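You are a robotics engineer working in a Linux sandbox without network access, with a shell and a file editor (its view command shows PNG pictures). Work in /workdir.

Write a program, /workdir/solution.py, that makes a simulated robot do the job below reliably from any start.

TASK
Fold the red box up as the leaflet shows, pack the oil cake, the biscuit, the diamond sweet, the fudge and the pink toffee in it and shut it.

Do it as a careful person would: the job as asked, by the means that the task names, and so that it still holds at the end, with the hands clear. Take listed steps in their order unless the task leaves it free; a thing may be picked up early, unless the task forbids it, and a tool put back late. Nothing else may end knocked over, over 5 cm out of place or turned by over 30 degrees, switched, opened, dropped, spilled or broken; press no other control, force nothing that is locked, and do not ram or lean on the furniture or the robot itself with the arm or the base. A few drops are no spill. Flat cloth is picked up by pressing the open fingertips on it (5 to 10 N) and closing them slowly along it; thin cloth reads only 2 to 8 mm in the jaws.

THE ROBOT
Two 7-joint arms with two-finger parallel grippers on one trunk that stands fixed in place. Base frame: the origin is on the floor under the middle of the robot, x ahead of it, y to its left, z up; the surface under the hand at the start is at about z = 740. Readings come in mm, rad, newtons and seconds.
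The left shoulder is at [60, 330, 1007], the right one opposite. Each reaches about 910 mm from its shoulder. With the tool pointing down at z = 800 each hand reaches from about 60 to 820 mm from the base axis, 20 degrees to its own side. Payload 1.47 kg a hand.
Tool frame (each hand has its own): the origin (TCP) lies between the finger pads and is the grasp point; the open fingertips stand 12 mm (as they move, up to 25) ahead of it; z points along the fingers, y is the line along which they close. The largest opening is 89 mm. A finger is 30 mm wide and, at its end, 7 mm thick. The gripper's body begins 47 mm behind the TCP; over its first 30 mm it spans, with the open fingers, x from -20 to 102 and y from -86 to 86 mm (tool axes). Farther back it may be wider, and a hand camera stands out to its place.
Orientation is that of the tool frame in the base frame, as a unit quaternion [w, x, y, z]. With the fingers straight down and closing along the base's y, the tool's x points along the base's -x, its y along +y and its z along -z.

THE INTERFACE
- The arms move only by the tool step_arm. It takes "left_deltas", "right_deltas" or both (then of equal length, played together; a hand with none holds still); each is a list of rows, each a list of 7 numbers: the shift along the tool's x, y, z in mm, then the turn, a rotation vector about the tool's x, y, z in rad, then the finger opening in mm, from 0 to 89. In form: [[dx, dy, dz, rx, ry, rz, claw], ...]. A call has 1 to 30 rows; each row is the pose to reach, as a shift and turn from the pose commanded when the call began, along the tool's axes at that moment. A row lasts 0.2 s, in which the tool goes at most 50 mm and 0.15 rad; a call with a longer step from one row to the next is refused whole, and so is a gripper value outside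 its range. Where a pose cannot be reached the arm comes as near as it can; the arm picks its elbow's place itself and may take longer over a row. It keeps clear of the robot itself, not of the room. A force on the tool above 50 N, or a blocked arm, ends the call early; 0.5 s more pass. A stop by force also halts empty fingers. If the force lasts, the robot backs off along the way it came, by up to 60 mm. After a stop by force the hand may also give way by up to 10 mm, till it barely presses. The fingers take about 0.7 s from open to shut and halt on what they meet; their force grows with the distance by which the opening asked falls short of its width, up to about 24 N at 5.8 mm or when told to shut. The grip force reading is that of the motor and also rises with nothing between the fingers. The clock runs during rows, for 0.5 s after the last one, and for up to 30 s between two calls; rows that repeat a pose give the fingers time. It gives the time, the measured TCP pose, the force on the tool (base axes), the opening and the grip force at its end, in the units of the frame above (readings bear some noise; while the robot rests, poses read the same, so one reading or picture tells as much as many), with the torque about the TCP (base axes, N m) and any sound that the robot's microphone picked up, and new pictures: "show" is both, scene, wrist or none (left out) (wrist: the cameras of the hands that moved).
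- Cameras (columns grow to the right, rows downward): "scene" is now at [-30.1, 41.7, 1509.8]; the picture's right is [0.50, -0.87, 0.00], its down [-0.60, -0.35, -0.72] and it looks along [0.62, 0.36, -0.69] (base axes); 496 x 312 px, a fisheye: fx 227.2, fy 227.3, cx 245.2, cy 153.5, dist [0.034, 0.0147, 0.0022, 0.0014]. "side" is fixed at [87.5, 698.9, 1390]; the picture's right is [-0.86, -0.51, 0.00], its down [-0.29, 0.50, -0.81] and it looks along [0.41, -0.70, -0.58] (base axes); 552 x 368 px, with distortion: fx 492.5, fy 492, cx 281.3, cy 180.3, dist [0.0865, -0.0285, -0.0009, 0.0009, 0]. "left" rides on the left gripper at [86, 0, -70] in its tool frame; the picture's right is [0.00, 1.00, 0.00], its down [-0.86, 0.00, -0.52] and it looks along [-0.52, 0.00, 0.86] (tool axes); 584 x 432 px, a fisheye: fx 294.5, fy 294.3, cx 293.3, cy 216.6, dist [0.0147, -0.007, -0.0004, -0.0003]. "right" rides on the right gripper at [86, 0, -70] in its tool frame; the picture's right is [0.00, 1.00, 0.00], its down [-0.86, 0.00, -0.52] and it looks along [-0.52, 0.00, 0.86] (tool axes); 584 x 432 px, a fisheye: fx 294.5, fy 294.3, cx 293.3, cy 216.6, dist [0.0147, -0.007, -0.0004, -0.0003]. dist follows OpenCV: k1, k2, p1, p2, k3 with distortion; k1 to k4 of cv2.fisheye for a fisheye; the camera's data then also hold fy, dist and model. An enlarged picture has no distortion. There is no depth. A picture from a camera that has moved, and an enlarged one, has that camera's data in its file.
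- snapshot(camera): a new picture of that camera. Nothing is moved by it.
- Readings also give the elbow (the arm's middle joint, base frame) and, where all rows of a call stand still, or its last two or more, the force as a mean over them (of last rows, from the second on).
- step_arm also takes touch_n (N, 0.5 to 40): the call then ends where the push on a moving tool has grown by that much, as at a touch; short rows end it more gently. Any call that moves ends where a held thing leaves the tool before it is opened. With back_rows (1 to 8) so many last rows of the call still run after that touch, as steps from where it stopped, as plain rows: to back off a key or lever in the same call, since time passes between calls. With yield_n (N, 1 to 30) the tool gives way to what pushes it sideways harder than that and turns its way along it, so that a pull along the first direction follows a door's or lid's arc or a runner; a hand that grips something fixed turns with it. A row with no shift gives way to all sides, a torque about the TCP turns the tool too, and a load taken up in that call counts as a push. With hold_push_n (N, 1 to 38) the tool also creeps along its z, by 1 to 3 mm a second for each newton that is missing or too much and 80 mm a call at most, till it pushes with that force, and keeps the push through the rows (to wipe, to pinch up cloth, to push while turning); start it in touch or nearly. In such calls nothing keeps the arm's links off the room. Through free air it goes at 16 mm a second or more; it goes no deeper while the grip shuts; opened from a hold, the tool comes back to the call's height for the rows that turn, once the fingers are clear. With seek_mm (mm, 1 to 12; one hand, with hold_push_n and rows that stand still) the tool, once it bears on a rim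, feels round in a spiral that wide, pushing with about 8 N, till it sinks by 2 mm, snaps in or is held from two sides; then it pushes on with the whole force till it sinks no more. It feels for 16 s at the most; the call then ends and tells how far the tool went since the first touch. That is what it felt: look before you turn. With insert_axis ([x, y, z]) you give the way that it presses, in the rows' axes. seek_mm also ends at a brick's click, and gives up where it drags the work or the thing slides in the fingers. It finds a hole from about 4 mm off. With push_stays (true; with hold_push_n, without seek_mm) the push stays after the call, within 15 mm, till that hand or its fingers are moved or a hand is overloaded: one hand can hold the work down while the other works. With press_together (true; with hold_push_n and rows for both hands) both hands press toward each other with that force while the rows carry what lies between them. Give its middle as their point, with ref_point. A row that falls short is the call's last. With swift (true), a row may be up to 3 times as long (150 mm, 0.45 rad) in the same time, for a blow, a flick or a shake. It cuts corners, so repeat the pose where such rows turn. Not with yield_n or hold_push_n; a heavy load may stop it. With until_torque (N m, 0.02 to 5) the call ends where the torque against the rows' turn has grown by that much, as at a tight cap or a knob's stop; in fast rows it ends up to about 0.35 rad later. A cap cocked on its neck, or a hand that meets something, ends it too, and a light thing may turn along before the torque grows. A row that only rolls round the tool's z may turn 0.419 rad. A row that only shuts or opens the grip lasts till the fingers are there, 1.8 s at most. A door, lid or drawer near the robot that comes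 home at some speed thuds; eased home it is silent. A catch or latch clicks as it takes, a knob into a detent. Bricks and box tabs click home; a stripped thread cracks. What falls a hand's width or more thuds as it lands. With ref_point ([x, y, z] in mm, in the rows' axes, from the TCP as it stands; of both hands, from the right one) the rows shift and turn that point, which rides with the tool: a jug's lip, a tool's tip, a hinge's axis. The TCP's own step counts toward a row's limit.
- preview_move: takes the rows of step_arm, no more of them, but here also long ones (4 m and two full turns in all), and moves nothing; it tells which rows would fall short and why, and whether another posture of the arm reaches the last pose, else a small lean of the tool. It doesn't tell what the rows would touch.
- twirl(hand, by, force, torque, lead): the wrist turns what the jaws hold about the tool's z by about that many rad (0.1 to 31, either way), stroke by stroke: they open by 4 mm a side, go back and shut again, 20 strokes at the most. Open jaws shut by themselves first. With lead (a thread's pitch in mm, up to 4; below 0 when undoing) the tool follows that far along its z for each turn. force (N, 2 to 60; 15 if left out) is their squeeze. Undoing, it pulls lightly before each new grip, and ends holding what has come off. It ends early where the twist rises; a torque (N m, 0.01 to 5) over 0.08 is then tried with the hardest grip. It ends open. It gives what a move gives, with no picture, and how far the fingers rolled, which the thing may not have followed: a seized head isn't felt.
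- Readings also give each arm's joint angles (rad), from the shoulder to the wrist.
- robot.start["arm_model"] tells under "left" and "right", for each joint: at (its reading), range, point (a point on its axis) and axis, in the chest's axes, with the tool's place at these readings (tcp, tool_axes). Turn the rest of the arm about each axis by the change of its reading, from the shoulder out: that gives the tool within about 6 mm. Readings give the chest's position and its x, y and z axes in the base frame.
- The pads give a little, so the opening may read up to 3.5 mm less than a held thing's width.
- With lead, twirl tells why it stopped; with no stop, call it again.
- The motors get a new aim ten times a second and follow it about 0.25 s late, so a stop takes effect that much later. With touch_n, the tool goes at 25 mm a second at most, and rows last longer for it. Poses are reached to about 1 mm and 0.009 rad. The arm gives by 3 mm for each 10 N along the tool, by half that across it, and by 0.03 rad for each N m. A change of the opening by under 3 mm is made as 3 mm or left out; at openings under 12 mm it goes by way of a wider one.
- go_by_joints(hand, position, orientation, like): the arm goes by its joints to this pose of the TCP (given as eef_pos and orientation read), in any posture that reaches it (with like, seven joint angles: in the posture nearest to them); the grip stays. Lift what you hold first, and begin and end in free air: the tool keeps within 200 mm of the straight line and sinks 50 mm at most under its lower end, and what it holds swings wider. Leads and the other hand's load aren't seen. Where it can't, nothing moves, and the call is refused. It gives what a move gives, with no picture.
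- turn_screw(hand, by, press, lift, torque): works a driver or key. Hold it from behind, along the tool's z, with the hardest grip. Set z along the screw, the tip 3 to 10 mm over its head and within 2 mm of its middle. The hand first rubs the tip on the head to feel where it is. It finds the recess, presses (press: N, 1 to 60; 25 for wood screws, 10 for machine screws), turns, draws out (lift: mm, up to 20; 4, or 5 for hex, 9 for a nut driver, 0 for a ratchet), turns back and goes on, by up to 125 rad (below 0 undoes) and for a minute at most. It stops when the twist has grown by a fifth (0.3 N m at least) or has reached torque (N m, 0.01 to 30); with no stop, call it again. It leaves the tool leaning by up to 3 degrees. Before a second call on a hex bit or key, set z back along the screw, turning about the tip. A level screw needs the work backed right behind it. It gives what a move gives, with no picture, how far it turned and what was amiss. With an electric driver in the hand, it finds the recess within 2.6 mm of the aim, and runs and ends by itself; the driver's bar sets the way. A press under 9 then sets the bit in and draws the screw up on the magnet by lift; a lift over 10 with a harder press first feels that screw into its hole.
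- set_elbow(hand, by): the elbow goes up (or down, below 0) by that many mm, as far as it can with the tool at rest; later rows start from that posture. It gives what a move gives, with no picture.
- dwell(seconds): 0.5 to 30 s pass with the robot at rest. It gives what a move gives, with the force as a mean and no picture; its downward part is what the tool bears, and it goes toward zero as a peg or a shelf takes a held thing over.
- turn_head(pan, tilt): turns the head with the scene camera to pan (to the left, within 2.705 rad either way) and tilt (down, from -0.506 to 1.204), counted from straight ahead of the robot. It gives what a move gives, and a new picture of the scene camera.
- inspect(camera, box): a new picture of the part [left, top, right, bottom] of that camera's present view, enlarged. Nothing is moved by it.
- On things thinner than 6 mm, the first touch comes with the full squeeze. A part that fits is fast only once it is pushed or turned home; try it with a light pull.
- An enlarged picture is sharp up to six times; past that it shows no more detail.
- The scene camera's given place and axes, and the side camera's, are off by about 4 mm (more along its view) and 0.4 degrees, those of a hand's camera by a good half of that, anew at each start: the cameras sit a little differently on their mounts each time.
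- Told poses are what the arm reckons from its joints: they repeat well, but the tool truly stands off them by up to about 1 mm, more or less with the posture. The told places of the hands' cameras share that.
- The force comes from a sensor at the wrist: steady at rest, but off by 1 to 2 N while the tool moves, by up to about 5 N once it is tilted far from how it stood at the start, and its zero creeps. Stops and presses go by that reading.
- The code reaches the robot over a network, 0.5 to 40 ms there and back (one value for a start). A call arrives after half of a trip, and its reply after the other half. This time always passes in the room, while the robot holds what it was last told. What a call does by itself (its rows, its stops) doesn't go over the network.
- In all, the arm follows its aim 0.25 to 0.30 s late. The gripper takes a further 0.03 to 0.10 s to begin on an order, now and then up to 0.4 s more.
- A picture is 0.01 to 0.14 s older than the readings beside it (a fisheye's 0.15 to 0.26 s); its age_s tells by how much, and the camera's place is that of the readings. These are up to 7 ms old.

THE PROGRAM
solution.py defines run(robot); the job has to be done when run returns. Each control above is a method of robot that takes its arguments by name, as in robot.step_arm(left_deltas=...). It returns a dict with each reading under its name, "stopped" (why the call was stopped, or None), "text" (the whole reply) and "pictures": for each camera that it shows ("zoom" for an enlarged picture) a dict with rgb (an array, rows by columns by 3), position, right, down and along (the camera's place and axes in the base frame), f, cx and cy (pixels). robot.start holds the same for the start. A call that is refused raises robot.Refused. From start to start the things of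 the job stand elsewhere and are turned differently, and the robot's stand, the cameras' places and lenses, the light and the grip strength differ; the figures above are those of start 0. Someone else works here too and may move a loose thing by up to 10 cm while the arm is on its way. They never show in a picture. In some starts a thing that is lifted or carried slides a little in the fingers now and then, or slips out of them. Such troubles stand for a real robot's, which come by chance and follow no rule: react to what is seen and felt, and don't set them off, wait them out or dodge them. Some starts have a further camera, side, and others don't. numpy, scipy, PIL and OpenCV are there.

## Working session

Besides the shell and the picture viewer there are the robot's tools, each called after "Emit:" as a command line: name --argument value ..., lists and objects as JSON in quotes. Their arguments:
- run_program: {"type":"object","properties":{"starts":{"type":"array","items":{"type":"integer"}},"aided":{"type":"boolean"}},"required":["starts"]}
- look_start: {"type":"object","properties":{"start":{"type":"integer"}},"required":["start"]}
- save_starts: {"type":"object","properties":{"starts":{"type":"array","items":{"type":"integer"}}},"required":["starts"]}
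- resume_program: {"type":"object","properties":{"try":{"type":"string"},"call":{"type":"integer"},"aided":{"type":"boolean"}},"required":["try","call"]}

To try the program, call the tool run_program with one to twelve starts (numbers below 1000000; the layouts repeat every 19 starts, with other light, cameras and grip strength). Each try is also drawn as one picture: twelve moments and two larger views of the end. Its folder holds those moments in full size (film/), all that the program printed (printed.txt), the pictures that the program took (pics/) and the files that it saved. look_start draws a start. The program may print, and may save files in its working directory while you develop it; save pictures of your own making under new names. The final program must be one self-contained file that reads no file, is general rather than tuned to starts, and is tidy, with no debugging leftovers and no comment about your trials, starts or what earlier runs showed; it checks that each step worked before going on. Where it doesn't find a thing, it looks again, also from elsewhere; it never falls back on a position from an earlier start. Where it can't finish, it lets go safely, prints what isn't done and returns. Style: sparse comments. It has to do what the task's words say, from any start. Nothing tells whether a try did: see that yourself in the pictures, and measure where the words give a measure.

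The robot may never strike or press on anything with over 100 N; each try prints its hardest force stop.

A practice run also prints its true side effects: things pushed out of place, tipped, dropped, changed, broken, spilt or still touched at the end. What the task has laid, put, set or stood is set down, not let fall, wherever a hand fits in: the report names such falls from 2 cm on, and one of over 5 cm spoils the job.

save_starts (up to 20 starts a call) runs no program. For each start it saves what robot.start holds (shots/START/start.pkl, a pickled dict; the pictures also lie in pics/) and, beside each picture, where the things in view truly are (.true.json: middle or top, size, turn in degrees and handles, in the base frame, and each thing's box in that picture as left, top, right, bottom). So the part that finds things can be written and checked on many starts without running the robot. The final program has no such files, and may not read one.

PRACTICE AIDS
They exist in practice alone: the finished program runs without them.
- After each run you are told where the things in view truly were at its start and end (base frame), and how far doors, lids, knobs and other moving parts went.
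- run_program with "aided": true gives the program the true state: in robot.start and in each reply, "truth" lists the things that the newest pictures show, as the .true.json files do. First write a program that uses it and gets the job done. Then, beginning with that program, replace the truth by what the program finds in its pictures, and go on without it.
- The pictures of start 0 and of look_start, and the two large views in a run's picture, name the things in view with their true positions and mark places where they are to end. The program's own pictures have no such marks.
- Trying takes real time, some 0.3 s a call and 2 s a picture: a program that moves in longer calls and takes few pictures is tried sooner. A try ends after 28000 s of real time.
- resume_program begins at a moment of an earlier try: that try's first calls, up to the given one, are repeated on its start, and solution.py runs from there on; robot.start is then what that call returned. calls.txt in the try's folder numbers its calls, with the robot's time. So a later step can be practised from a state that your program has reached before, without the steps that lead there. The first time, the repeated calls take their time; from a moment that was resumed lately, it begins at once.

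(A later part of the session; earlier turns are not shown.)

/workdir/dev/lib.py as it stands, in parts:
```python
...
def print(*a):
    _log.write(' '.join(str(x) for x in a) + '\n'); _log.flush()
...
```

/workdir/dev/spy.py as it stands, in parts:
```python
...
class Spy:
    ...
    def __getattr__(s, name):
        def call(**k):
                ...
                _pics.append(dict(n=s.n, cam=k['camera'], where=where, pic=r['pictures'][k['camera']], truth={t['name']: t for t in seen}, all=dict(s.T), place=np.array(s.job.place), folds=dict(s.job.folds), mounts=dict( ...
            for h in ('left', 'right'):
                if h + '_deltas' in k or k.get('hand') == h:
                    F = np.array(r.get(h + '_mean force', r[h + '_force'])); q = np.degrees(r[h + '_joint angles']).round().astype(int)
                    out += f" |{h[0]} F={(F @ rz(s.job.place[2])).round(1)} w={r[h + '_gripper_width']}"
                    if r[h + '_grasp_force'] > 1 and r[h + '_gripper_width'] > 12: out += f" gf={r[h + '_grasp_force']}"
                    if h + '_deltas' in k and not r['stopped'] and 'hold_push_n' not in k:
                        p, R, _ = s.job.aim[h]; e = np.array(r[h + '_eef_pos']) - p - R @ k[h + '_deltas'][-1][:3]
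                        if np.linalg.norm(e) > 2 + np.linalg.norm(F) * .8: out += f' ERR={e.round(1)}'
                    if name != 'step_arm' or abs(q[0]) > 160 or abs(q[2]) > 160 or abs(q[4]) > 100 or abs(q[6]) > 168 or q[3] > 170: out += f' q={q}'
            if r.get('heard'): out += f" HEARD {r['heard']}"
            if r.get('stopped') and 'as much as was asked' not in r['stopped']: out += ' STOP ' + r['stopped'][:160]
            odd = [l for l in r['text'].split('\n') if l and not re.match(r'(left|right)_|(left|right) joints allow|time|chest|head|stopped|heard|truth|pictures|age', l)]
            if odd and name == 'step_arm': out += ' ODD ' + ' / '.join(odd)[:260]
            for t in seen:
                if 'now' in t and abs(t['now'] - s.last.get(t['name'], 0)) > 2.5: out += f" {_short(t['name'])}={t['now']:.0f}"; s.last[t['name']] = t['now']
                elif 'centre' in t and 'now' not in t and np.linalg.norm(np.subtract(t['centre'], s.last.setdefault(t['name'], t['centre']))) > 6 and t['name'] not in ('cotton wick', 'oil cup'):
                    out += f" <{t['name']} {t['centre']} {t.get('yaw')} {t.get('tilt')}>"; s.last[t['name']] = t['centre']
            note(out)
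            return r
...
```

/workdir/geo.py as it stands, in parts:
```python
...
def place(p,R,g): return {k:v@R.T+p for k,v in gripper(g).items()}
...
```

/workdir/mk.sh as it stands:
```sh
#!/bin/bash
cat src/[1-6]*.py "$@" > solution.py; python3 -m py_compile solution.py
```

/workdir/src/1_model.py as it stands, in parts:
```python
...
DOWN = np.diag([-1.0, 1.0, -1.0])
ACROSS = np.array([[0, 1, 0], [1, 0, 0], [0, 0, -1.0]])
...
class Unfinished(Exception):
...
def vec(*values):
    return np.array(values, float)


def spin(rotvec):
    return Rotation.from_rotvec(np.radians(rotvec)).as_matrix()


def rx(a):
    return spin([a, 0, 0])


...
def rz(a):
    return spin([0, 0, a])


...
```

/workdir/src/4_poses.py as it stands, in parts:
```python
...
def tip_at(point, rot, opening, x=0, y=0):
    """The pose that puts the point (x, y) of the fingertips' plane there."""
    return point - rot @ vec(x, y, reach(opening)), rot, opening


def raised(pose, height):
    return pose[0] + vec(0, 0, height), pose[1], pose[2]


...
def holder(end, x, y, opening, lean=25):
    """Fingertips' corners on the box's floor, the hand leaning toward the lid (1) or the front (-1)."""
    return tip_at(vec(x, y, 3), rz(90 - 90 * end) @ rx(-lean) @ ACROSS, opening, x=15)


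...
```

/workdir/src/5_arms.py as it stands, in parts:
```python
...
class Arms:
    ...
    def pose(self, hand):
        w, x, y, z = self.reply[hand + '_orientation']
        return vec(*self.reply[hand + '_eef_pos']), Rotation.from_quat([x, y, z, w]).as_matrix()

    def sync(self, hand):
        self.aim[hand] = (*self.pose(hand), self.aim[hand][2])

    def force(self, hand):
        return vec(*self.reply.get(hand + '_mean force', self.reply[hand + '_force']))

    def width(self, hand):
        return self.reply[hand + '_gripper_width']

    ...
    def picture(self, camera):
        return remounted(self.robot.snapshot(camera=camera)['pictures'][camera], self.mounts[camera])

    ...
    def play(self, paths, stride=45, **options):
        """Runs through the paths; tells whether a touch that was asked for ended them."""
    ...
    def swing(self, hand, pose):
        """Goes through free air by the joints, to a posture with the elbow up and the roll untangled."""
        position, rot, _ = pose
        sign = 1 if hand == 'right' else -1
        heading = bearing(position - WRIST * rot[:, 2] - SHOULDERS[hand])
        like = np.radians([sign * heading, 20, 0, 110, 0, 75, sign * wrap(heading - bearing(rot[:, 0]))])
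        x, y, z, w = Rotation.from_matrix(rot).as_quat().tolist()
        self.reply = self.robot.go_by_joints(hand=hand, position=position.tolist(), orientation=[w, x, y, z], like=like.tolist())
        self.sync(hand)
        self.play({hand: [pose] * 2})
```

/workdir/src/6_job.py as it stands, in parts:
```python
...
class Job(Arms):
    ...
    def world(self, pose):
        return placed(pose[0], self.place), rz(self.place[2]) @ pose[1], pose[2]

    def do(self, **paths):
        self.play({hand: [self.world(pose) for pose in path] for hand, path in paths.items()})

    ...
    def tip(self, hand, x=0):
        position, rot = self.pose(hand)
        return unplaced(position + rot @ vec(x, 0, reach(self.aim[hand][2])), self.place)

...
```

Emit:
run_program --starts '[7]'

```text
start 7: the program ran to its end; ended at 51 s after 24 calls; force stops 0; side effects: none; picture: runs/046_start7/film.png
truly, at the start (base frame, mm): red box middle [514.0, -292.0, 741.0], turned 173.0 degrees; oil cake middle [599.0, 124.0, 762.0], turned 109.0 degrees; red box inside top [514.0, -294.0, 743.0], turned 173.0 degrees; biscuit middle [584.0, 43.0, 756.0], turned 109.0 degrees; diamond sweet middle [521.0, 97.0, 756.0], turned 117.0 degrees; fudge middle [506.0, 16.0, 758.0], turned -167.0 degrees; pink toffee middle [444.0, 70.0, 757.0], turned 102.0 degrees; red box left side middle [620.0, -305.0, 741.0], turned to -0.0 degrees (shut 90.0, open 0.0); red box front wall middle [526.0, -186.0, 741.0], turned to -0.0 degrees (shut 90.0, open 0.0); red box left front ear middle [632.0, -198.0, 741.0], turned to -0.0 degrees (shut 90.0, open 0.0); red box wall top middle [529.0, -158.0, 741.0], turned to -0.0 degrees (shut 90.0, open 0.0); red box inner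 wall middle [533.0, -130.0, 741.0], turned to 0.0 degrees (shut 90.0, open 0.0); red box back wall middle [502.0, -399.0, 741.0], turned to -0.0 degrees (shut 90.0, open 0.0); red box right side middle [408.0, -280.0, 741.0], turned to -0.0 degrees (shut 90.0, open 0.0); red box left back ear middle [608.0, -410.0, 741.0], turned to 0.0 degrees (shut 90.0, open 0.0); red box right front ear middle [420.0, -174.0, 741.0], turned to -0.0 degrees (shut 90.0, open 0.0)
truly, at the end (base frame, mm): red box middle [514.0, -292.0, 741.0], turned 173.0 degrees; oil cake middle [599.0, 124.0, 762.0], turned 109.0 degrees; red box inside top [514.0, -294.0, 743.0], turned 173.0 degrees; biscuit middle [584.0, 43.0, 756.0], turned 109.0 degrees; diamond sweet middle [521.0, 97.0, 756.0], turned 117.0 degrees; fudge middle [506.0, 16.0, 758.0], turned -167.0 degrees; pink toffee middle [444.0, 70.0, 757.0], turned 102.0 degrees; cotton wick middle [445.0, 202.0, 757.0], turned 90.0 degrees; cotton wick middle [495.0, 202.0, 757.0], turned 90.0 degrees; oil cup middle [492.0, 274.0, 751.0], turned 90.0 degrees; cotton wick middle [545.0, 202.0, 757.0], turned 90.0 degrees; cotton wick middle [595.0, 202.0, 757.0], turned 90.0 degrees; oil cup middle [440.0, 350.0, 751.0], turned 90.0 degrees; red box right side middle [408.0, -280.0, 741.0], turned to -0.0 degrees (shut 90.0, open 0.0); oil cup middle [596.0, 274.0, 751.0], turned 90.0 degrees; leaf-lined board middle [533.0, 63.0, 744.0], turned 109.0 degrees
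truly, parts that move: red box left side turns from 90 (shut) to 0 (open) degrees: -0 at the start, -0 to -0 on the way, -0 at the end; red box front wall turns from 90 (shut) to 0 (open) degrees: -0 at the start, -0 to -0 on the way, -0 at the end; red box left front ear turns from 90 (shut) to 0 (open) degrees: -0 at the start, -0 to -0 on the way, -0 at the end; red box wall top turns from 90 (shut) to 0 (open) degrees: -0 at the start, -0 to -0 on the way, -0 at the end; red box inner wall turns from 90 (shut) to 0 (open) degrees: 0 at the start, 0 to 0 on the way, 0 at the end; red box back wall turns from 90 (shut) to 0 (open) degrees: -0 at the start, -0 to -0 on the way, -0 at the end; red box right side turns from 90 (shut) to 0 (open) degrees: -0 at the start, -0 to -0 on the way, -0 at the end; red box left back ear turns from 90 (shut) to 0 (open) degrees: 0 at the start, 0 to 0 on the way, 0 at the end
start l [0. 0. 0.] [0. 0. 0.]
start r [0. 0. 0.] [0. 0. 0.]
go l [-0.6  0.2  0. ] [-2.  2.  2.]
go r [-0.3 -0.3  0. ] [-2.  2. -2.]
n=1 l [-0.46 -0.34 -0.12] [ 1.19  2.58 -1.6 ]
n=3 l [-0.47 -0.01  0.42] [-4.03  3.59 -2.04]
n=1 l [ 0.3  -0.64 -0.56] [ 3.36  1.8  -1.  ]
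n=3 l [-0.1  -0.21  0.33] [ 0.31  0.74 -2.58]
n=1 l [-0.17  0.28 -0.38] [-1.7   5.81  0.32]
n=3 l [-0.06 -0.07 -0.03] [-4.46  1.83  2.02]
swing l [-0.7  0.1  0. ] [-1.41 -1.41 -5.66]
time: 19.4 / left_eef_pos: [299.3, 480.1, 1050.0] / left_orientation: [0.0, -0.705, 0.709, -0.001] / left_force: [-0.3, 0.3, 0.3] / left_wrist_torque: [-0.04, -0.04, -0.01] / left_gripper_width: 88.7 / left_grasp
still l [-0.1 -0.1  0.2] [-1.41 -1.41  2.83]
go l [-0.4  0.2 -0.1] [3.59 2.66 0.63]
go l [-0.1  0.2 -0.3] [0.   0.   0.03]
swing l [ 0.  -0.1  0.3] [ 0.84 -1.81  2.76]

still l [ 0.2 -0.4  0.1] [ 0.84 -1.81  2.76]
go l [ 0.1 -0.4 -0.1] [ 0.35 -1.97  0.63]
go l [-0.1  0.1 -0.1] [-1.    1.73 -4.44]
swing l [ 0.2 -0.2  0. ] [ 0.35 -3.99  1.72]

still l [ 0.3 -0.2  0. ] [ 2.34 -3.81  3.71]
go l [-0.1 -0.3 -0.6] [ 2.66 -3.59  0.63]
go l [-0.4  0.2 -0.1] [-0.27  4.46  0.03]
touch
go l [-0.7  0.   0. ] [-2.  0.  0.]
stopped in row 19 (left hand): the force on the tool changed by as much as was asked; the commanded pose now lies on the row's line, as far along as the tool got
touched l [0. 0. 0.] [0. 0. 0.]
go l [-0.5  1.  -0.2] [-2.  0.  2.]
go l [ 0.5 -0.1  0.2] [-4.  0.  2.]
```

View /workdir/runs/045_start1/film.png

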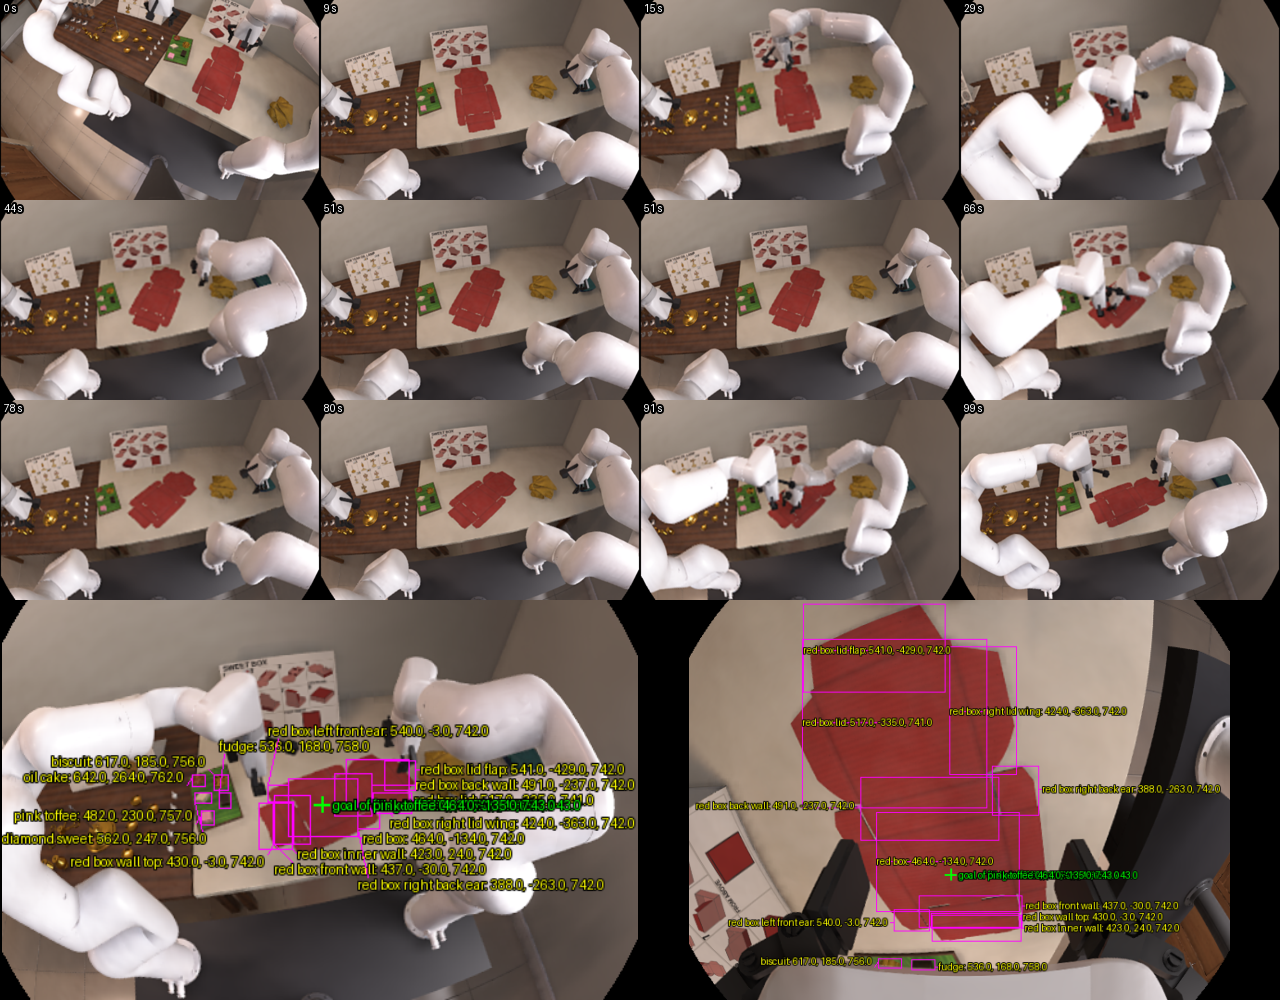

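```bash
cd /workdir && grep -E "^\[(4[0-9]|5[0-9])\]" runs/045_start1/log.txt | cut -c1-200; grep -E "^\[(1[6-9]|2[0-9])\]" runs/045_start7/log.txt | cut -c1-200; grep -E "^\[(1[6-9]|2[0-2])\]|^\[13[7-9]\]|^\[14[0-3]\]" runs/045_start0/log.txt | cut -c1-200; grep -E "roll_front" runs/043_start14/log.txt | cut -c1-200; grep -n "slot\|Slot" dev/*.py | head
```

```text
[40] 78.0 swing<stand_aside go_by_joints |r F=[-0.2 -0.2 -0.2] w=88.9 q=[ -38  -37   -2  136   -1   81 -129]
[41] 78.9 swing<stand_aside  |r F=[-0.3 -0.1 -0.2] w=88.9
[42] 80.0 find_card<look turn_head
[43]  picture<find_card snapshot
[44] 85.1 park<look  |l F=[-0.2  0.5  0.3] w=88.9 |r F=[-0.5  0.2 -0.1] w=88.9
[45]  picture<look snapshot
[46] 88.1 arrange<g  |r F=[-0.3 -0.1  0.9] w=64.1
[47] 91.1 arrange<g  |r F=[-1.  -1.8  6.8] w=64.4
[48] 94.9 arrange<g  |r F=[ 0.  -3.9 10.3] w=64.8 gf=1.6 <red box [464.0, -133.0, 741.0] -165.0 0>
[49] 96.4 arrange<g  |r F=[-0.1 -0.3 -0.2] w=64.1
[50] 99.1 park<look  |l F=[ 0.  -0.1  0.5] w=88.9 |r F=[-0.3  0.4 -0.1] w=88.9
[51]  picture<look snapshot
[16]  picture<look snapshot
[17] 27.1 arrange<g  |r F=[ 0.4 -0.2  0.1] w=64.1
[18] 30.1 arrange<g  |r F=[-0.8 -1.2  4.9] w=64.4
[19] 34.1 arrange<g  |r F=[-2.3 -1.4  3.5] w=64.8 gf=2.0 <red box [472.0, -284.0, 741.0] -180.0 0>
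[20] 35.0 arrange<g  |r F=[ 0.3 -0.7  0. ] w=64.1
[21] 37.8 park<look  |l F=[ 0.   0.4 -0. ] w=88.7 |r F=[ 0.4  0.5 -0. ] w=88.7
[22]  picture<look snapshot
[23] 40.9 arrange<g  |r F=[ 0.3 -0.1 -0.1] w=64.1
[24] 43.9 arrange<g  |r F=[ 0.2 -2.6  5.8] w=64.4 gf=1.1
[25] 47.7 arrange<g  |r F=[-0.9 -1.1  5.6] w=64.4 <red box [449.0, -281.0, 741.0] -178.0 0>
[26] 48.4 arrange<g  |r F=[ 0.7 -0.3 -0.2] w=64.1
[27] 51.2 park<look  |l F=[ 0.   0.2 -0.2] w=88.7 |r F=[0.3 0.4 0.1] w=88.7
[28]  picture<look snapshot
[29] 53.5 calibrate<g  |l F=[0.1 0.  0.2] w=88.7
[16]  picture<look snapshot
[17] 31.4 arrange<g  |r F=[0.6 0.9 1.9] w=63.9
[18] 34.3 arrange<g  |r F=[ 0.4 -1.   4.9] w=63.9 <red box [464.0, -96.0, 741.0] 172.0 0>
[19] 38.3 arrange<g  |r F=[-1.9  0.5  5.7] w=63.6 gf=1.7 <red box [408.0, -76.0, 742.0] -176.0 0>
[20] 39.0 arrange<g  |r F=[0.4 0.1 0.7] w=62.7
[21] 41.8 park<look  |l F=[ 0.4 -0.2 -0.2] w=88.8 |r F=[0.1 0.4 0.4] w=88.8
[22]  picture<look snapshot
[137] 274.8 roll_front<g  |l F=[ 1.4 -0.6  6.9] w=9.3 IW=109 FW=90 WT=71 RFE=90 LFE=90 RS=90
[138] 277.0 roll_front<g  |l F=[ 0.1 -0.4 -0.5] w=39.6 WT=77 IW=102 LS=90
[139] 278.1 lock_tabs<g  |l F=[ 0.1 -0.  -0.1] w=0.0
[140] 279.7 touch<lock_tabs  |l F=[-0.1 -0.2  0.7] w=0.0 HEARD click, click WT=82 IW=98
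[141] 283.4 lock_tabs<g  |l F=[ 9.1 -9.6 27.7] w=0.0 WT=90 IW=89
[142] 284.4 lock_tabs<g  |l F=[ 0.4 -0.5 -0.7] w=0.0
[143] 285.5 holding<roll_front  |r F=[0.4 0.3 0.7] w=50.1 STOP stopped in row 4 (right hand): the held thing left the tool; the commanded pose is now the measured one
[115] 231.6 roll_front<g  |l F=[-0.3 -0.5 -0.4] w=40.1 |r F=[0.2 0.2 0.3] w=50.3 ODD left joints allow a turn about the tool's z of: [4.363, -3.142] / right joints allow a turn about the tool's z of: 
[117] 235.0 holding<roll_front  |r F=[2.  1.5 8.6] w=50.3 gf=2.4 ODD right joints allow a turn about the tool's z of: [1.92, -5.585]
[118] 236.6 holding<roll_front  |r F=[ 2.2  2.5 17.3] w=50.7 gf=3.7 ODD right joints allow a turn about the tool's z of: [1.92, -5.585]
[119] 238.1 holding<roll_front  |r F=[ 2.   1.9 25.6] w=52.0 gf=6.9 ODD right joints allow a turn about the tool's z of: [1.92, -5.585]
[120] 239.7 holding<roll_front  |r F=[ 1.8  0.4 30.3] w=52.7 gf=8.4 ODD right joints allow a turn about the tool's z of: [1.92, -5.585]
[124] 247.8 roll_front<g  |l F=[  1.3 -13.7   1. ] w=42.5 gf=5.7 ODD left joints allow a turn about the tool's z of: [6.109, -4.014] IW=5 WT=6
[125] 251.4 roll_front<g  |l F=[-1.3 -3.9  0.1] w=40.5 gf=1.3 ODD left joints allow a turn about the tool's z of: [2.443, -3.665] IW=12 WT=15 FW=50
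[126] 253.2 roll_front<g  |l F=[ 0.1 -0.8 -0.7] w=40.1 q=[ -29   59   80  107  127  -50 -113] ODD left joints allow a turn about the tool's z of: [1.222, -5.585] IW=5 WT=6 FW=21
[127] 259.9 roll_front<g  |l F=[ 1.7 -1.9  8.9] w=9.2 q=[  23   75   63   57  118  -77 -107] ODD left joints allow a turn about the tool's z of: [1.222, -5.236] IW=107 FW=90 WT=73 RFE=90 LFE=90 RS=90
[128] 262.6 roll_front<g  |l F=[-0.3 -0.5 -0.4] w=39.4 q=[  26   71   66   48  120  -87 -111] ODD left joints allow a turn about the tool's z of: [1.222, -5.236] WT=78 IW=102 LS=90
[133] 271.3 holding<roll_front  |r F=[0.  0.1 0.1] w=49.6 STOP stopped in row 4 (right hand): the held thing left the tool; the commanded pose is now the measured one ODD right joints allow a turn abo
[134] 272.2 holding<roll_front  |r F=[-0.1  0.1  0.1] w=49.6 ODD right joints allow a turn about the tool's z of: [1.745, -5.585]
   == roll_front () -> True [ 455.  -135.8  180.6]   
```

```bash
cd /workdir && python3 - <<'E'
import re
p='src/5_arms.py'; s=open(p).read()
s=s.replace("""        self.aim[hand] = (*self.pose(hand), self.aim[hand][2])
""","""        self.aim[hand] = (self.pose(hand)[0], *self.aim[hand][1:])
""")
s=s.replace("""        self.sync(hand)
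        self.play({hand: [pose] * 2})
""","""        if self.reply['stopped']:
            self.aim[hand] = (*self.pose(hand), self.aim[hand][2])
            raise Unfinished(f"a move was stopped ({self.reply['stopped']})")
        self.aim[hand] = (position, rot, self.aim[hand][2])
""")
open(p,'w').write(s)
p='dev/spy.py'; s=open(p).read()
s=s.replace("""out += f' ERR={e.round(1)}'
""","""out += f' ERR={e.round(1)}'
                        w_, x_, y_, z_ = r[h + '_orientation']; er = Rotation.from_matrix(Rotation.from_quat([x_, y_, z_, w_]).as_matrix() @ (R @ spin(np.degrees(k[h + '_deltas'][-1][3:6]))).T).as_rotvec() * 1000
                        if np.linalg.norm(er) > 10 and np.linalg.norm(F) < 1.5: out += f' ERRrot={er.round()}'
""")
s=s.replace("""out += ' STOP ' + r['stopped'][:160]""","""out += ' left-tool' if 'left the tool' in r['stopped'] else ' STOP ' + r['stopped'][:160]""")
open(p,'w').write(s)
E
cat > dev/t2.py <<'E'


def run(robot):
    self = Job(robot)
    def truth():
        self.picture('right'); b = robot.T['red box']; self.place = vec(*b['centre'][:2], b['yaw'] % 360); return self.place.copy()
    self.swing('left', (vec(300, 480, 1050), rz(90) @ DOWN, 89))
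    truth(); self.place[2] = 269; self.swing('right', self.world((vec(0, 100, 200), ACROSS, 89)))
    def flipped(y, opening, lean):
        return tip_at(vec(0, y, 3), rx(lean) @ ACROSS, opening, x=-15)
    V = {'base': (lambda y: holder(1, 0, y, 64, 28), -4, 12), 'deep': (lambda y: holder(1, 0, y, 64, 28), -8, 12),
         'wide': (lambda y: holder(1, 0, y, 84, 28), -4, 12), 'widedeep': (lambda y: holder(1, 0, y, 84, 28), -8, 12),
         'slow': (lambda y: holder(1, 0, y, 64, 28), -4, 4), 'light': (lambda y: holder(1, 0, y, 64, 28), -2.5, 12)}
    sign = -1
    for name in ('base', 'base', 'deep', 'deep', 'wide', 'wide', 'widedeep', 'widedeep', 'slow', 'slow', 'light', 'light'):
        H, dz, stride = V[name]
        p0 = truth(); goal = vec(466, -120, 225 if p0[2] > 245 else 269)
        self.do(right=[raised(H(-75), z) for z in (60, 6, 0)])
        self.do(right=[raised(H(-75 + y), dz) for y in (0, 0, 3, 6, 3, 0, -3, -6, -3, 0, 0, 0)])
        z0, f0 = self.tip('right', 15), self.force('right')
        path = []
        for self.place in np.linspace(p0, goal, 14): path.append(self.world(raised(H(-75), dz)))
        self.play({'right': path + path[-1:]}, stride)
        z1, f1 = self.tip('right', 15), self.force('right')
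        self.do(right=[raised(H(-75), 20), raised(H(-75), 100)])
        print(name, 'turn', round(goal[2] - p0[2]), 'miss', truth() - goal, 'tip', z0, z1, 'F', f0, f1)
E
./mk.sh dev/t2.py dev/spy.py
```

```text
(no output)
```

Emit:
run_program --starts '[1]' --aided true

```text
start 1: the program ran to its end; ended at 127 s after 85 calls; force stops 0; side effects: none; picture: runs/047_start1/film.png
truly, at the start (base frame, mm): red box middle [466.0, -104.0, 741.0], turned -91.0 degrees; oil cake middle [642.0, 264.0, 762.0], turned 102.0 degrees; red box inside top [468.0, -104.0, 743.0], turned -91.0 degrees; biscuit middle [617.0, 185.0, 756.0], turned 102.0 degrees; diamond sweet middle [562.0, 247.0, 756.0], turned 110.0 degrees; fudge middle [536.0, 168.0, 758.0], turned -174.0 degrees; pink toffee middle [482.0, 230.0, 757.0], turned 95.0 degrees; red box back wall middle [573.0, -106.0, 741.0], turned to -0.0 degrees (shut 90.0, open 0.0); red box left back ear middle [574.0, 1.0, 741.0], turned to 0.0 degrees (shut 90.0, open 0.0); red box left side middle [468.0, 3.0, 741.0], turned to -0.0 degrees (shut 90.0, open 0.0); cotton wick middle [445.0, 352.0, 757.0], turned 90.0 degrees; cotton wick middle [395.0, 352.0, 757.0], turned 90.0 degrees; cotton wick middle [495.0, 352.0, 757.0], turned 90.0 degrees; red box right back ear middle [570.0, -212.0, 741.0], turned to 0.0 degrees (shut 90.0, open 0.0); red box right side middle [464.0, -210.0, 741.0], turned to -0.0 degrees (shut 90.0, open 0.0); red box lid middle [674.0, -108.0, 741.0], turned to 0.0 degrees (shut 90.0, open 0.0)
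truly, at the end (base frame, mm): red box middle [468.0, -121.0, 742.0], turned -123.0 degrees; oil cake middle [642.0, 264.0, 762.0], turned 102.0 degrees; red box inside top [470.0, -122.0, 743.0], turned -123.0 degrees; biscuit middle [617.0, 185.0, 756.0], turned 102.0 degrees; diamond sweet middle [562.0, 247.0, 756.0], turned 110.0 degrees; fudge middle [536.0, 168.0, 758.0], turned -174.0 degrees; pink toffee middle [482.0, 230.0, 757.0], turned 95.0 degrees; red box front wall middle [379.0, -63.0, 742.0], turned to 0.0 degrees (shut 90.0, open 0.0); red box wall top middle [355.0, -48.0, 742.0], turned to 0.0 degrees (shut 90.0, open 0.0); red box inner wall middle [331.0, -33.0, 742.0], turned to 0.0 degrees (shut 90.0, open 0.0); red box left front ear middle [435.0, 27.0, 742.0], turned to 0.1 degrees (shut 90.0, open 0.0); red box left side middle [526.0, -31.0, 742.0], turned to 0.1 degrees (shut 90.0, open 0.0); red box right front ear middle [321.0, -153.0, 742.0], turned to 0.1 degrees (shut 90.0, open 0.0); red box right side middle [411.0, -211.0, 742.0], turned to 0.1 degrees (shut 90.0, open 0.0); red box back wall middle [558.0, -178.0, 741.0], turned to -0.0 degrees (shut 90.0, open 0.0); red box left back ear middle [615.0, -88.0, 742.0], turned to 0.0 degrees (shut 90.0, open 0.0)
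truly, parts that move: red box back wall turns from 90 (shut) to 0 (open) degrees: -0 at the start, -0.1 to -0 on the way, -0 at the end; red box left back ear turns from 90 (shut) to 0 (open) degrees: 0 at the start, 0 to 0 on the way, 0 at the end; red box left side turns from 90 (shut) to 0 (open) degrees: -0 at the start, -0 to 0.1 on the way, 0.1 at the end; red box right back ear turns from 90 (shut) to 0 (open) degrees: 0 at the start, 0 to 0 on the way, 0 at the end; red box right side turns from 90 (shut) to 0 (open) degrees: -0 at the start, -0 to 0.1 on the way, 0.1 at the end; red box lid turns from 90 (shut) to 0 (open) degrees: 0 at the start, 0 to 0 on the way, 0 at the end; red box front wall turns from 90 (shut) to 0 (open) degrees: -0 at the start, -0 to 0.1 on the way, 0 at the end; red box left lid wing turns from 90 (shut) to 0 (open) degrees: 0 at the start, 0 to 0 on the way, 0 at the end
base turn -44 miss [ 6. 15. 26.] tip [ -0.5 -74.8   1.1] [  0.1 -73.7   2.3] F [-0.7 -0.1  6.2] [-1.3 -2.5 10.6]
base turn -26 miss [ 5.  4. 10.] tip [ -1.1 -76.    1.5] [  0.2 -74.4   2.7] F [-1.1  0.6  5.9] [-2.7 -2.2 10.9]
deep turn 34 miss [  6.  -1. -15.] tip [ -2.5 -74.4   0.7] [ -3.9 -70.    2.1] F [-1.  -0.1 13. ] [ 2.7  3.7 12.8]
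deep turn -29 miss [ 6. -1.  8.] tip [ -1.9 -73.8   0.6] [ -1.  -73.7   0.8] F [-1.2  0.5 12.5] [-1.7 -2.1 11.8]
wide turn 36 miss [  7.   0. -12.] tip [ -1.2 -75.2   1.3] [ -2.2 -73.    2.7] F [-0.4  0.8  6.1] [1.6 2.7 7.3]
wide turn -32 miss [ 5. -5.  9.] tip [ -1.  -75.    1.2] [ -0.1 -73.8   2.5] F [-1.1  0.4  6.2] [-0.9 -1.2  8. ]
widedeep turn 35 miss [  8.  -3. -11.] tip [ -2.2 -74.7   0.2] [ -3.5 -73.1  -1.2] F [-1.5  0.6 12.9] [1.7 2.4 8. ]
widedeep turn -33 miss [11. -3. 11.] tip [ -0.7 -73.1   0.1] [ -0.2 -72.8  -1.3] F [-1.2 -0.2 11.4] [-1.2 -1.3  7.2]
slow turn 33 miss [  7.  -6. -15.] tip [ -0.9 -75.1   1.4] [ -1.9 -72.6   2.8] F [-0.4  0.8  5.9] [2.4 2.2 7.9]
slow turn -29 miss [ 3. -2. 12.] tip [ -0.8 -75.1   1.3] [  0.2 -73.1   2.6] F [-1.1  1.3  5.9] [ 0.5 -3.  10.4]
light turn 32 miss [  0.  -9. -20.] tip [ -0.4 -75.    1.4] [ -1.3 -74.    3.1] F [0.3 0.6 2.9] [1.2 1.8 2.8]
light turn -24 miss [ 2. -1. 12.] tip [ -0.7 -75.4   1.3] [  0.1 -73.7   2.6] F [-0.3  0.5  3. ] [-0.4 -2.7  7. ]
```

```bash
cd /workdir && python3 - <<'E'
p='dev/t2.py'; s=open(p).read()
a=s.index("    V = {"); b=s.index("        H, dz, stride")
s=s[:a]+"""    V = {'45': (lambda y: flipped(y, 64, 45), -4, 12), '45deep': (lambda y: flipped(y, 64, 45), -7, 12),
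         '45wide': (lambda y: flipped(y, 76, 45), -6, 12), '45light': (lambda y: flipped(y, 64, 45), -2.5, 12), '55': (lambda y: flipped(y, 64, 55), -5, 12)}
    for name in np.repeat(list(V), 2):
"""+s[b:]
s=s.replace("rx(lean) @ ACROSS","rz(180) @ rx(lean) @ ACROSS").replace("self.tip('right', 15)","self.tip('right', -15)").replace("(vec(0, 100, 200), ACROSS, 89)","(vec(0, 0, 200), rz(170) @ ACROSS, 89)")
open(p,'w').write(s)
E
./mk.sh dev/t2.py dev/spy.py
```

```text
(no output)
```

Emit:
run_program --starts '[1]' --aided true

```text
start 1: the program ran to its end; ended at 101 s after 68 calls; force stops 0; side effects: none; picture: runs/048_start1/film.png
truly, at the start (base frame, mm): red box middle [466.0, -104.0, 741.0], turned -91.0 degrees; oil cake middle [642.0, 264.0, 762.0], turned 102.0 degrees; red box inside top [468.0, -104.0, 743.0], turned -91.0 degrees; biscuit middle [617.0, 185.0, 756.0], turned 102.0 degrees; diamond sweet middle [562.0, 247.0, 756.0], turned 110.0 degrees; fudge middle [536.0, 168.0, 758.0], turned -174.0 degrees; pink toffee middle [482.0, 230.0, 757.0], turned 95.0 degrees; red box back wall middle [573.0, -106.0, 741.0], turned to -0.0 degrees (shut 90.0, open 0.0); red box left back ear middle [574.0, 1.0, 741.0], turned to 0.0 degrees (shut 90.0, open 0.0); red box left side middle [468.0, 3.0, 741.0], turned to -0.0 degrees (shut 90.0, open 0.0); cotton wick middle [445.0, 352.0, 757.0], turned 90.0 degrees; cotton wick middle [395.0, 352.0, 757.0], turned 90.0 degrees; cotton wick middle [495.0, 352.0, 757.0], turned 90.0 degrees; red box right back ear middle [570.0, -212.0, 741.0], turned to 0.0 degrees (shut 90.0, open 0.0); red box right side middle [464.0, -210.0, 741.0], turned to -0.0 degrees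 (shut 90.0, open 0.0); red box lid middle [674.0, -108.0, 741.0], turned to 0.0 degrees (shut 90.0, open 0.0)
truly, at the end (base frame, mm): red box middle [468.0, -114.0, 742.0], turned -126.0 degrees; oil cake middle [642.0, 264.0, 762.0], turned 102.0 degrees; red box inside top [469.0, -115.0, 743.0], turned -126.0 degrees; biscuit middle [617.0, 185.0, 756.0], turned 102.0 degrees; diamond sweet middle [562.0, 247.0, 756.0], turned 110.0 degrees; fudge middle [536.0, 168.0, 758.0], turned -174.0 degrees; pink toffee middle [482.0, 230.0, 757.0], turned 95.0 degrees; red box front wall middle [381.0, -51.0, 742.0], turned to 0.2 degrees (shut 90.0, open 0.0); red box wall top middle [358.0, -34.0, 742.0], turned to -0.0 degrees (shut 90.0, open 0.0); red box inner wall middle [335.0, -18.0, 742.0], turned to -0.0 degrees (shut 90.0, open 0.0); red box left front ear middle [443.0, 36.0, 742.0], turned to 0.1 degrees (shut 90.0, open 0.0); red box right front ear middle [318.0, -137.0, 742.0], turned to 0.1 degrees (shut 90.0, open 0.0); red box left side middle [530.0, -27.0, 742.0], turned to 0.1 degrees (shut 90.0, open 0.0); red box right side middle [405.0, -200.0, 742.0], turned to 0.1 degrees (shut 90.0, open 0.0); red box back wall middle [554.0, -176.0, 742.0], turned to -0.0 degrees (shut 90.0, open 0.0); red box left back ear middle [616.0, -89.0, 742.0], turned to 0.0 degrees (shut 90.0, open 0.0)
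truly, parts that move: red box back wall turns from 90 (shut) to 0 (open) degrees: -0 at the start, -0 to -0 on the way, -0 at the end; red box left back ear turns from 90 (shut) to 0 (open) degrees: 0 at the start, 0 to 0 on the way, 0 at the end; red box left side turns from 90 (shut) to 0 (open) degrees: -0 at the start, -0 to 0.1 on the way, 0.1 at the end; red box right back ear turns from 90 (shut) to 0 (open) degrees: 0 at the start, 0 to 0.1 on the way, 0 at the end; red box right side turns from 90 (shut) to 0 (open) degrees: -0 at the start, -0 to 0.1 on the way, 0.1 at the end; red box lid turns from 90 (shut) to 0 (open) degrees: 0 at the start, 0 to 0 on the way, 0 at the end; red box front wall turns from 90 (shut) to 0 (open) degrees: -0 at the start, -0 to 0.3 on the way, 0.2 at the end; red box left lid wing turns from 90 (shut) to 0 (open) degrees: 0 at the start, 0 to 0 on the way, 0 at the end
45 turn -44 miss [ 5. 16. 26.] tip [ -0.2 -75.9   0.8] [  0.6 -74.4   2.6] F [-1.4 -0.   5.5] [-1.9 -2.1 11.4]
45 turn -26 miss [ 4. 10. 12.] tip [ -0.4 -75.9   1.1] [ -0.1 -74.4   2.7] F [-1.   0.7  5.8] [-1.9 -2.3 10.2]
45deep turn 32 miss [-1. -2. -7.] tip [ -1.6 -75.1   0.6] [ -3.6 -71.9   1.8] F [-0.7  0.7  9.6] [ 1.7  4.8 13.7]
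45deep turn -37 miss [ 3.  8. 11.] tip [ -1.  -74.4   0.7] [ -0.2 -72.5   1.3] F [-1.5  0.4 11.2] [-1.1 -3.6 12. ]
45wide turn 33 miss [-2.  3. -8.] tip [ -1.5 -75.5   0.6] [ -3.1 -71.9   1.7] F [-0.7  0.7  9.2] [2.5 3.5 9.9]
45wide turn -36 miss [-2.  5. 11.] tip [ -1.  -75.4   0.9] [  0.3 -73.6   1.5] F [-2.   0.4  8.7] [-1.4 -3.2 10.7]
45light turn 33 miss [  0.  -5. -21.] tip [ -0.3 -76.3   1.2] [ -1.9 -73.5   3.2] F [-0.6  0.9  2.5] [0.2 2.8 7.6]
45light turn -23 miss [ 3. -1. 12.] tip [ -0.1 -76.5   1. ] [  1.  -74.    2.9] F [-0.6  1.   2.4] [-1.  -1.8  6.7]
55 turn 32 miss [-2. -3. -9.] tip [ -0.8 -77.5   1. ] [ -3.  -73.    2.9] F [-1.9  2.3  7.2] [ 1.3  2.8 11.8]
55 turn -35 miss [2. 6. 9.] tip [ -0.6 -76.9   1.1] [ -0.2 -74.6   2.1] F [-2.8 -1.   8.9] [-1.4 -2.1  9.3]
```

```bash
cd /workdir && python3 - <<'E'
p='dev/t2.py'; s=open(p).read()
a=s.index("    V = {")
s=s[:a]+"""    H = lambda y: flipped(y, 64, 45); dz = -7
    p0 = truth()
    self.do(right=[raised(H(-75), z) for z in (60, 6, 0)])
    self.do(right=[raised(H(-75 + y), dz) for y in (0, 0, 3, 6, 3, 0, -3, -6, -3, 0, 0, 0)])
    robot.inspect(camera='right', box=[150, 200, 440, 400])
    for k in range(1, 11):
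        self.place = p0 - (0, 0, 3 * k)
        self.do(right=[raised(H(-75), dz)] * 2)
        b = robot.T['red box']; print(k, self.place, b['centre'], b['yaw'] % 360, 'tip', self.tip('right', -15), 'F', self.force('right') @ rz(self.place[2]), 'T', np.array(self.reply['right_wrist_torque']) * 1000, self.width('right'))
        if k in (4, 10): robot.inspect(camera='right', box=[150, 200, 440, 400])
"""
open(p,'w').write(s)
E
./mk.sh dev/t2.py dev/spy.py
```

```text
(no output)
```

Emit:
run_program --starts '[1]' --aided true

```text
start 1: the program ran to its end; ended at 19 s after 19 calls; force stops 0; side effects: sweet box is still touched; picture: runs/049_start1/film.png
truly, at the start (base frame, mm): red box middle [466.0, -104.0, 741.0], turned -91.0 degrees; oil cake middle [642.0, 264.0, 762.0], turned 102.0 degrees; red box inside top [468.0, -104.0, 743.0], turned -91.0 degrees; biscuit middle [617.0, 185.0, 756.0], turned 102.0 degrees; diamond sweet middle [562.0, 247.0, 756.0], turned 110.0 degrees; fudge middle [536.0, 168.0, 758.0], turned -174.0 degrees; pink toffee middle [482.0, 230.0, 757.0], turned 95.0 degrees; red box back wall middle [573.0, -106.0, 741.0], turned to -0.0 degrees (shut 90.0, open 0.0); red box left back ear middle [574.0, 1.0, 741.0], turned to 0.0 degrees (shut 90.0, open 0.0); red box left side middle [468.0, 3.0, 741.0], turned to -0.0 degrees (shut 90.0, open 0.0); cotton wick middle [445.0, 352.0, 757.0], turned 90.0 degrees; cotton wick middle [395.0, 352.0, 757.0], turned 90.0 degrees; cotton wick middle [495.0, 352.0, 757.0], turned 90.0 degrees; red box right back ear middle [570.0, -212.0, 741.0], turned to 0.0 degrees (shut 90.0, open 0.0); red box right side middle [464.0, -210.0, 741.0], turned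 to -0.0 degrees (shut 90.0, open 0.0); red box lid middle [674.0, -108.0, 741.0], turned to 0.0 degrees (shut 90.0, open 0.0)
truly, at the end (base frame, mm): red box middle [468.0, -99.0, 741.0], turned -111.0 degrees; oil cake middle [642.0, 264.0, 762.0], turned 102.0 degrees; red box inside top [470.0, -100.0, 743.0], turned -111.0 degrees; biscuit middle [617.0, 185.0, 756.0], turned 102.0 degrees; diamond sweet middle [562.0, 247.0, 756.0], turned 110.0 degrees; fudge middle [536.0, 168.0, 758.0], turned -174.0 degrees; pink toffee middle [482.0, 230.0, 757.0], turned 95.0 degrees; red box front wall middle [369.0, -60.0, 742.0], turned to 0.1 degrees (shut 90.0, open 0.0); red box wall top middle [342.0, -50.0, 742.0], turned to -0.0 degrees (shut 90.0, open 0.0); red box inner wall middle [316.0, -40.0, 742.0], turned to -0.0 degrees (shut 90.0, open 0.0); red box left front ear middle [407.0, 39.0, 742.0], turned to 0.1 degrees (shut 90.0, open 0.0); red box right front ear middle [329.0, -159.0, 742.0], turned to 0.1 degrees (shut 90.0, open 0.0); red box left side middle [507.0, 0.0, 742.0], turned to 0.2 degrees (shut 90.0, open 0.0); red box right side middle [430.0, -198.0, 742.0], turned to 0.2 degrees (shut 90.0, open 0.0); red box back wall middle [568.0, -138.0, 741.0], turned to -0.0 degrees (shut 90.0, open 0.0); red box left back ear middle [606.0, -39.0, 742.0], turned to 0.0 degrees (shut 90.0, open 0.0)
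truly, parts that move: red box back wall turns from 90 (shut) to 0 (open) degrees: -0 at the start, -0 to -0 on the way, -0 at the end; red box left back ear turns from 90 (shut) to 0 (open) degrees: 0 at the start, 0 to 0 on the way, 0 at the end; red box left side turns from 90 (shut) to 0 (open) degrees: -0 at the start, -0 to 0.2 on the way, 0.2 at the end; red box right back ear turns from 90 (shut) to 0 (open) degrees: 0 at the start, 0 to 0 on the way, -0 at the end; red box right side turns from 90 (shut) to 0 (open) degrees: -0 at the start, -0 to 0.2 on the way, 0.2 at the end; red box lid turns from 90 (shut) to 0 (open) degrees: 0 at the start, 0 to 0 on the way, 0 at the end; red box front wall turns from 90 (shut) to 0 (open) degrees: -0 at the start, -0 to 0.1 on the way, 0.1 at the end; red box left lid wing turns from 90 (shut) to 0 (open) degrees: 0 at the start, 0 to 0 on the way, 0 at the end
1 [ 466. -104.  266.] [467.0, -104.0, 741.0] 267.0 tip [ -0.5 -73.6   0.7] F [ 3.3 -1.5 13.5] T [-110.  100.  240.] 64.8
2 [ 466. -104.  263.] [468.0, -105.0, 741.0] 264.0 tip [ -0.2 -72.8   0.8] F [ 2.1  0.8 12.7] T [-110.  100.  310.] 65.2
3 [ 466. -104.  260.] [469.0, -105.0, 741.0] 262.0 tip [ -0.1 -72.5   1. ] F [ 3.2 -0.2 13.6] T [-130.   90.  310.] 65.2
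4 [ 466. -104.  257.] [468.0, -106.0, 741.0] 260.0 tip [ -0.  -72.8   1.7] F [ 2.3  0.3 13. ] T [-130.   70.  370.] 65.2
5 [ 466. -104.  254.] [468.0, -105.0, 741.0] 258.0 tip [  0.1 -72.8   2. ] F [ 4.1  0.6 15.5] T [-220.  140.  360.] 65.2
6 [ 466. -104.  251.] [468.0, -105.0, 741.0] 256.0 tip [  0.7 -71.7   1.7] F [ 3.4  1.7 15.1] T [-280.  160.  310.] 65.5
7 [ 466. -104.  248.] [468.0, -104.0, 741.0] 254.0 tip [  0.8 -71.3   1.6] F [ 4.4  2.  15. ] T [-290.  130.  250.] 65.5
8 [ 466. -104.  245.] [468.0, -102.0, 741.0] 252.0 tip [  0.1 -71.4   1.8] F [ 3.4  2.4 14.3] T [-230.  150.  260.] 65.9
9 [ 466. -104.  242.] [468.0, -101.0, 741.0] 251.0 tip [  0.1 -71.3   1.7] F [ 5.   1.6 15.3] T [-300.  180.  260.] 65.9
10 [ 466. -104.  239.] [468.0, -99.0, 741.0] 249.0 tip [  0.  -71.4   1.6] F [ 4.4  2.  15.4] T [-300.  200.  270.] 65.9
```

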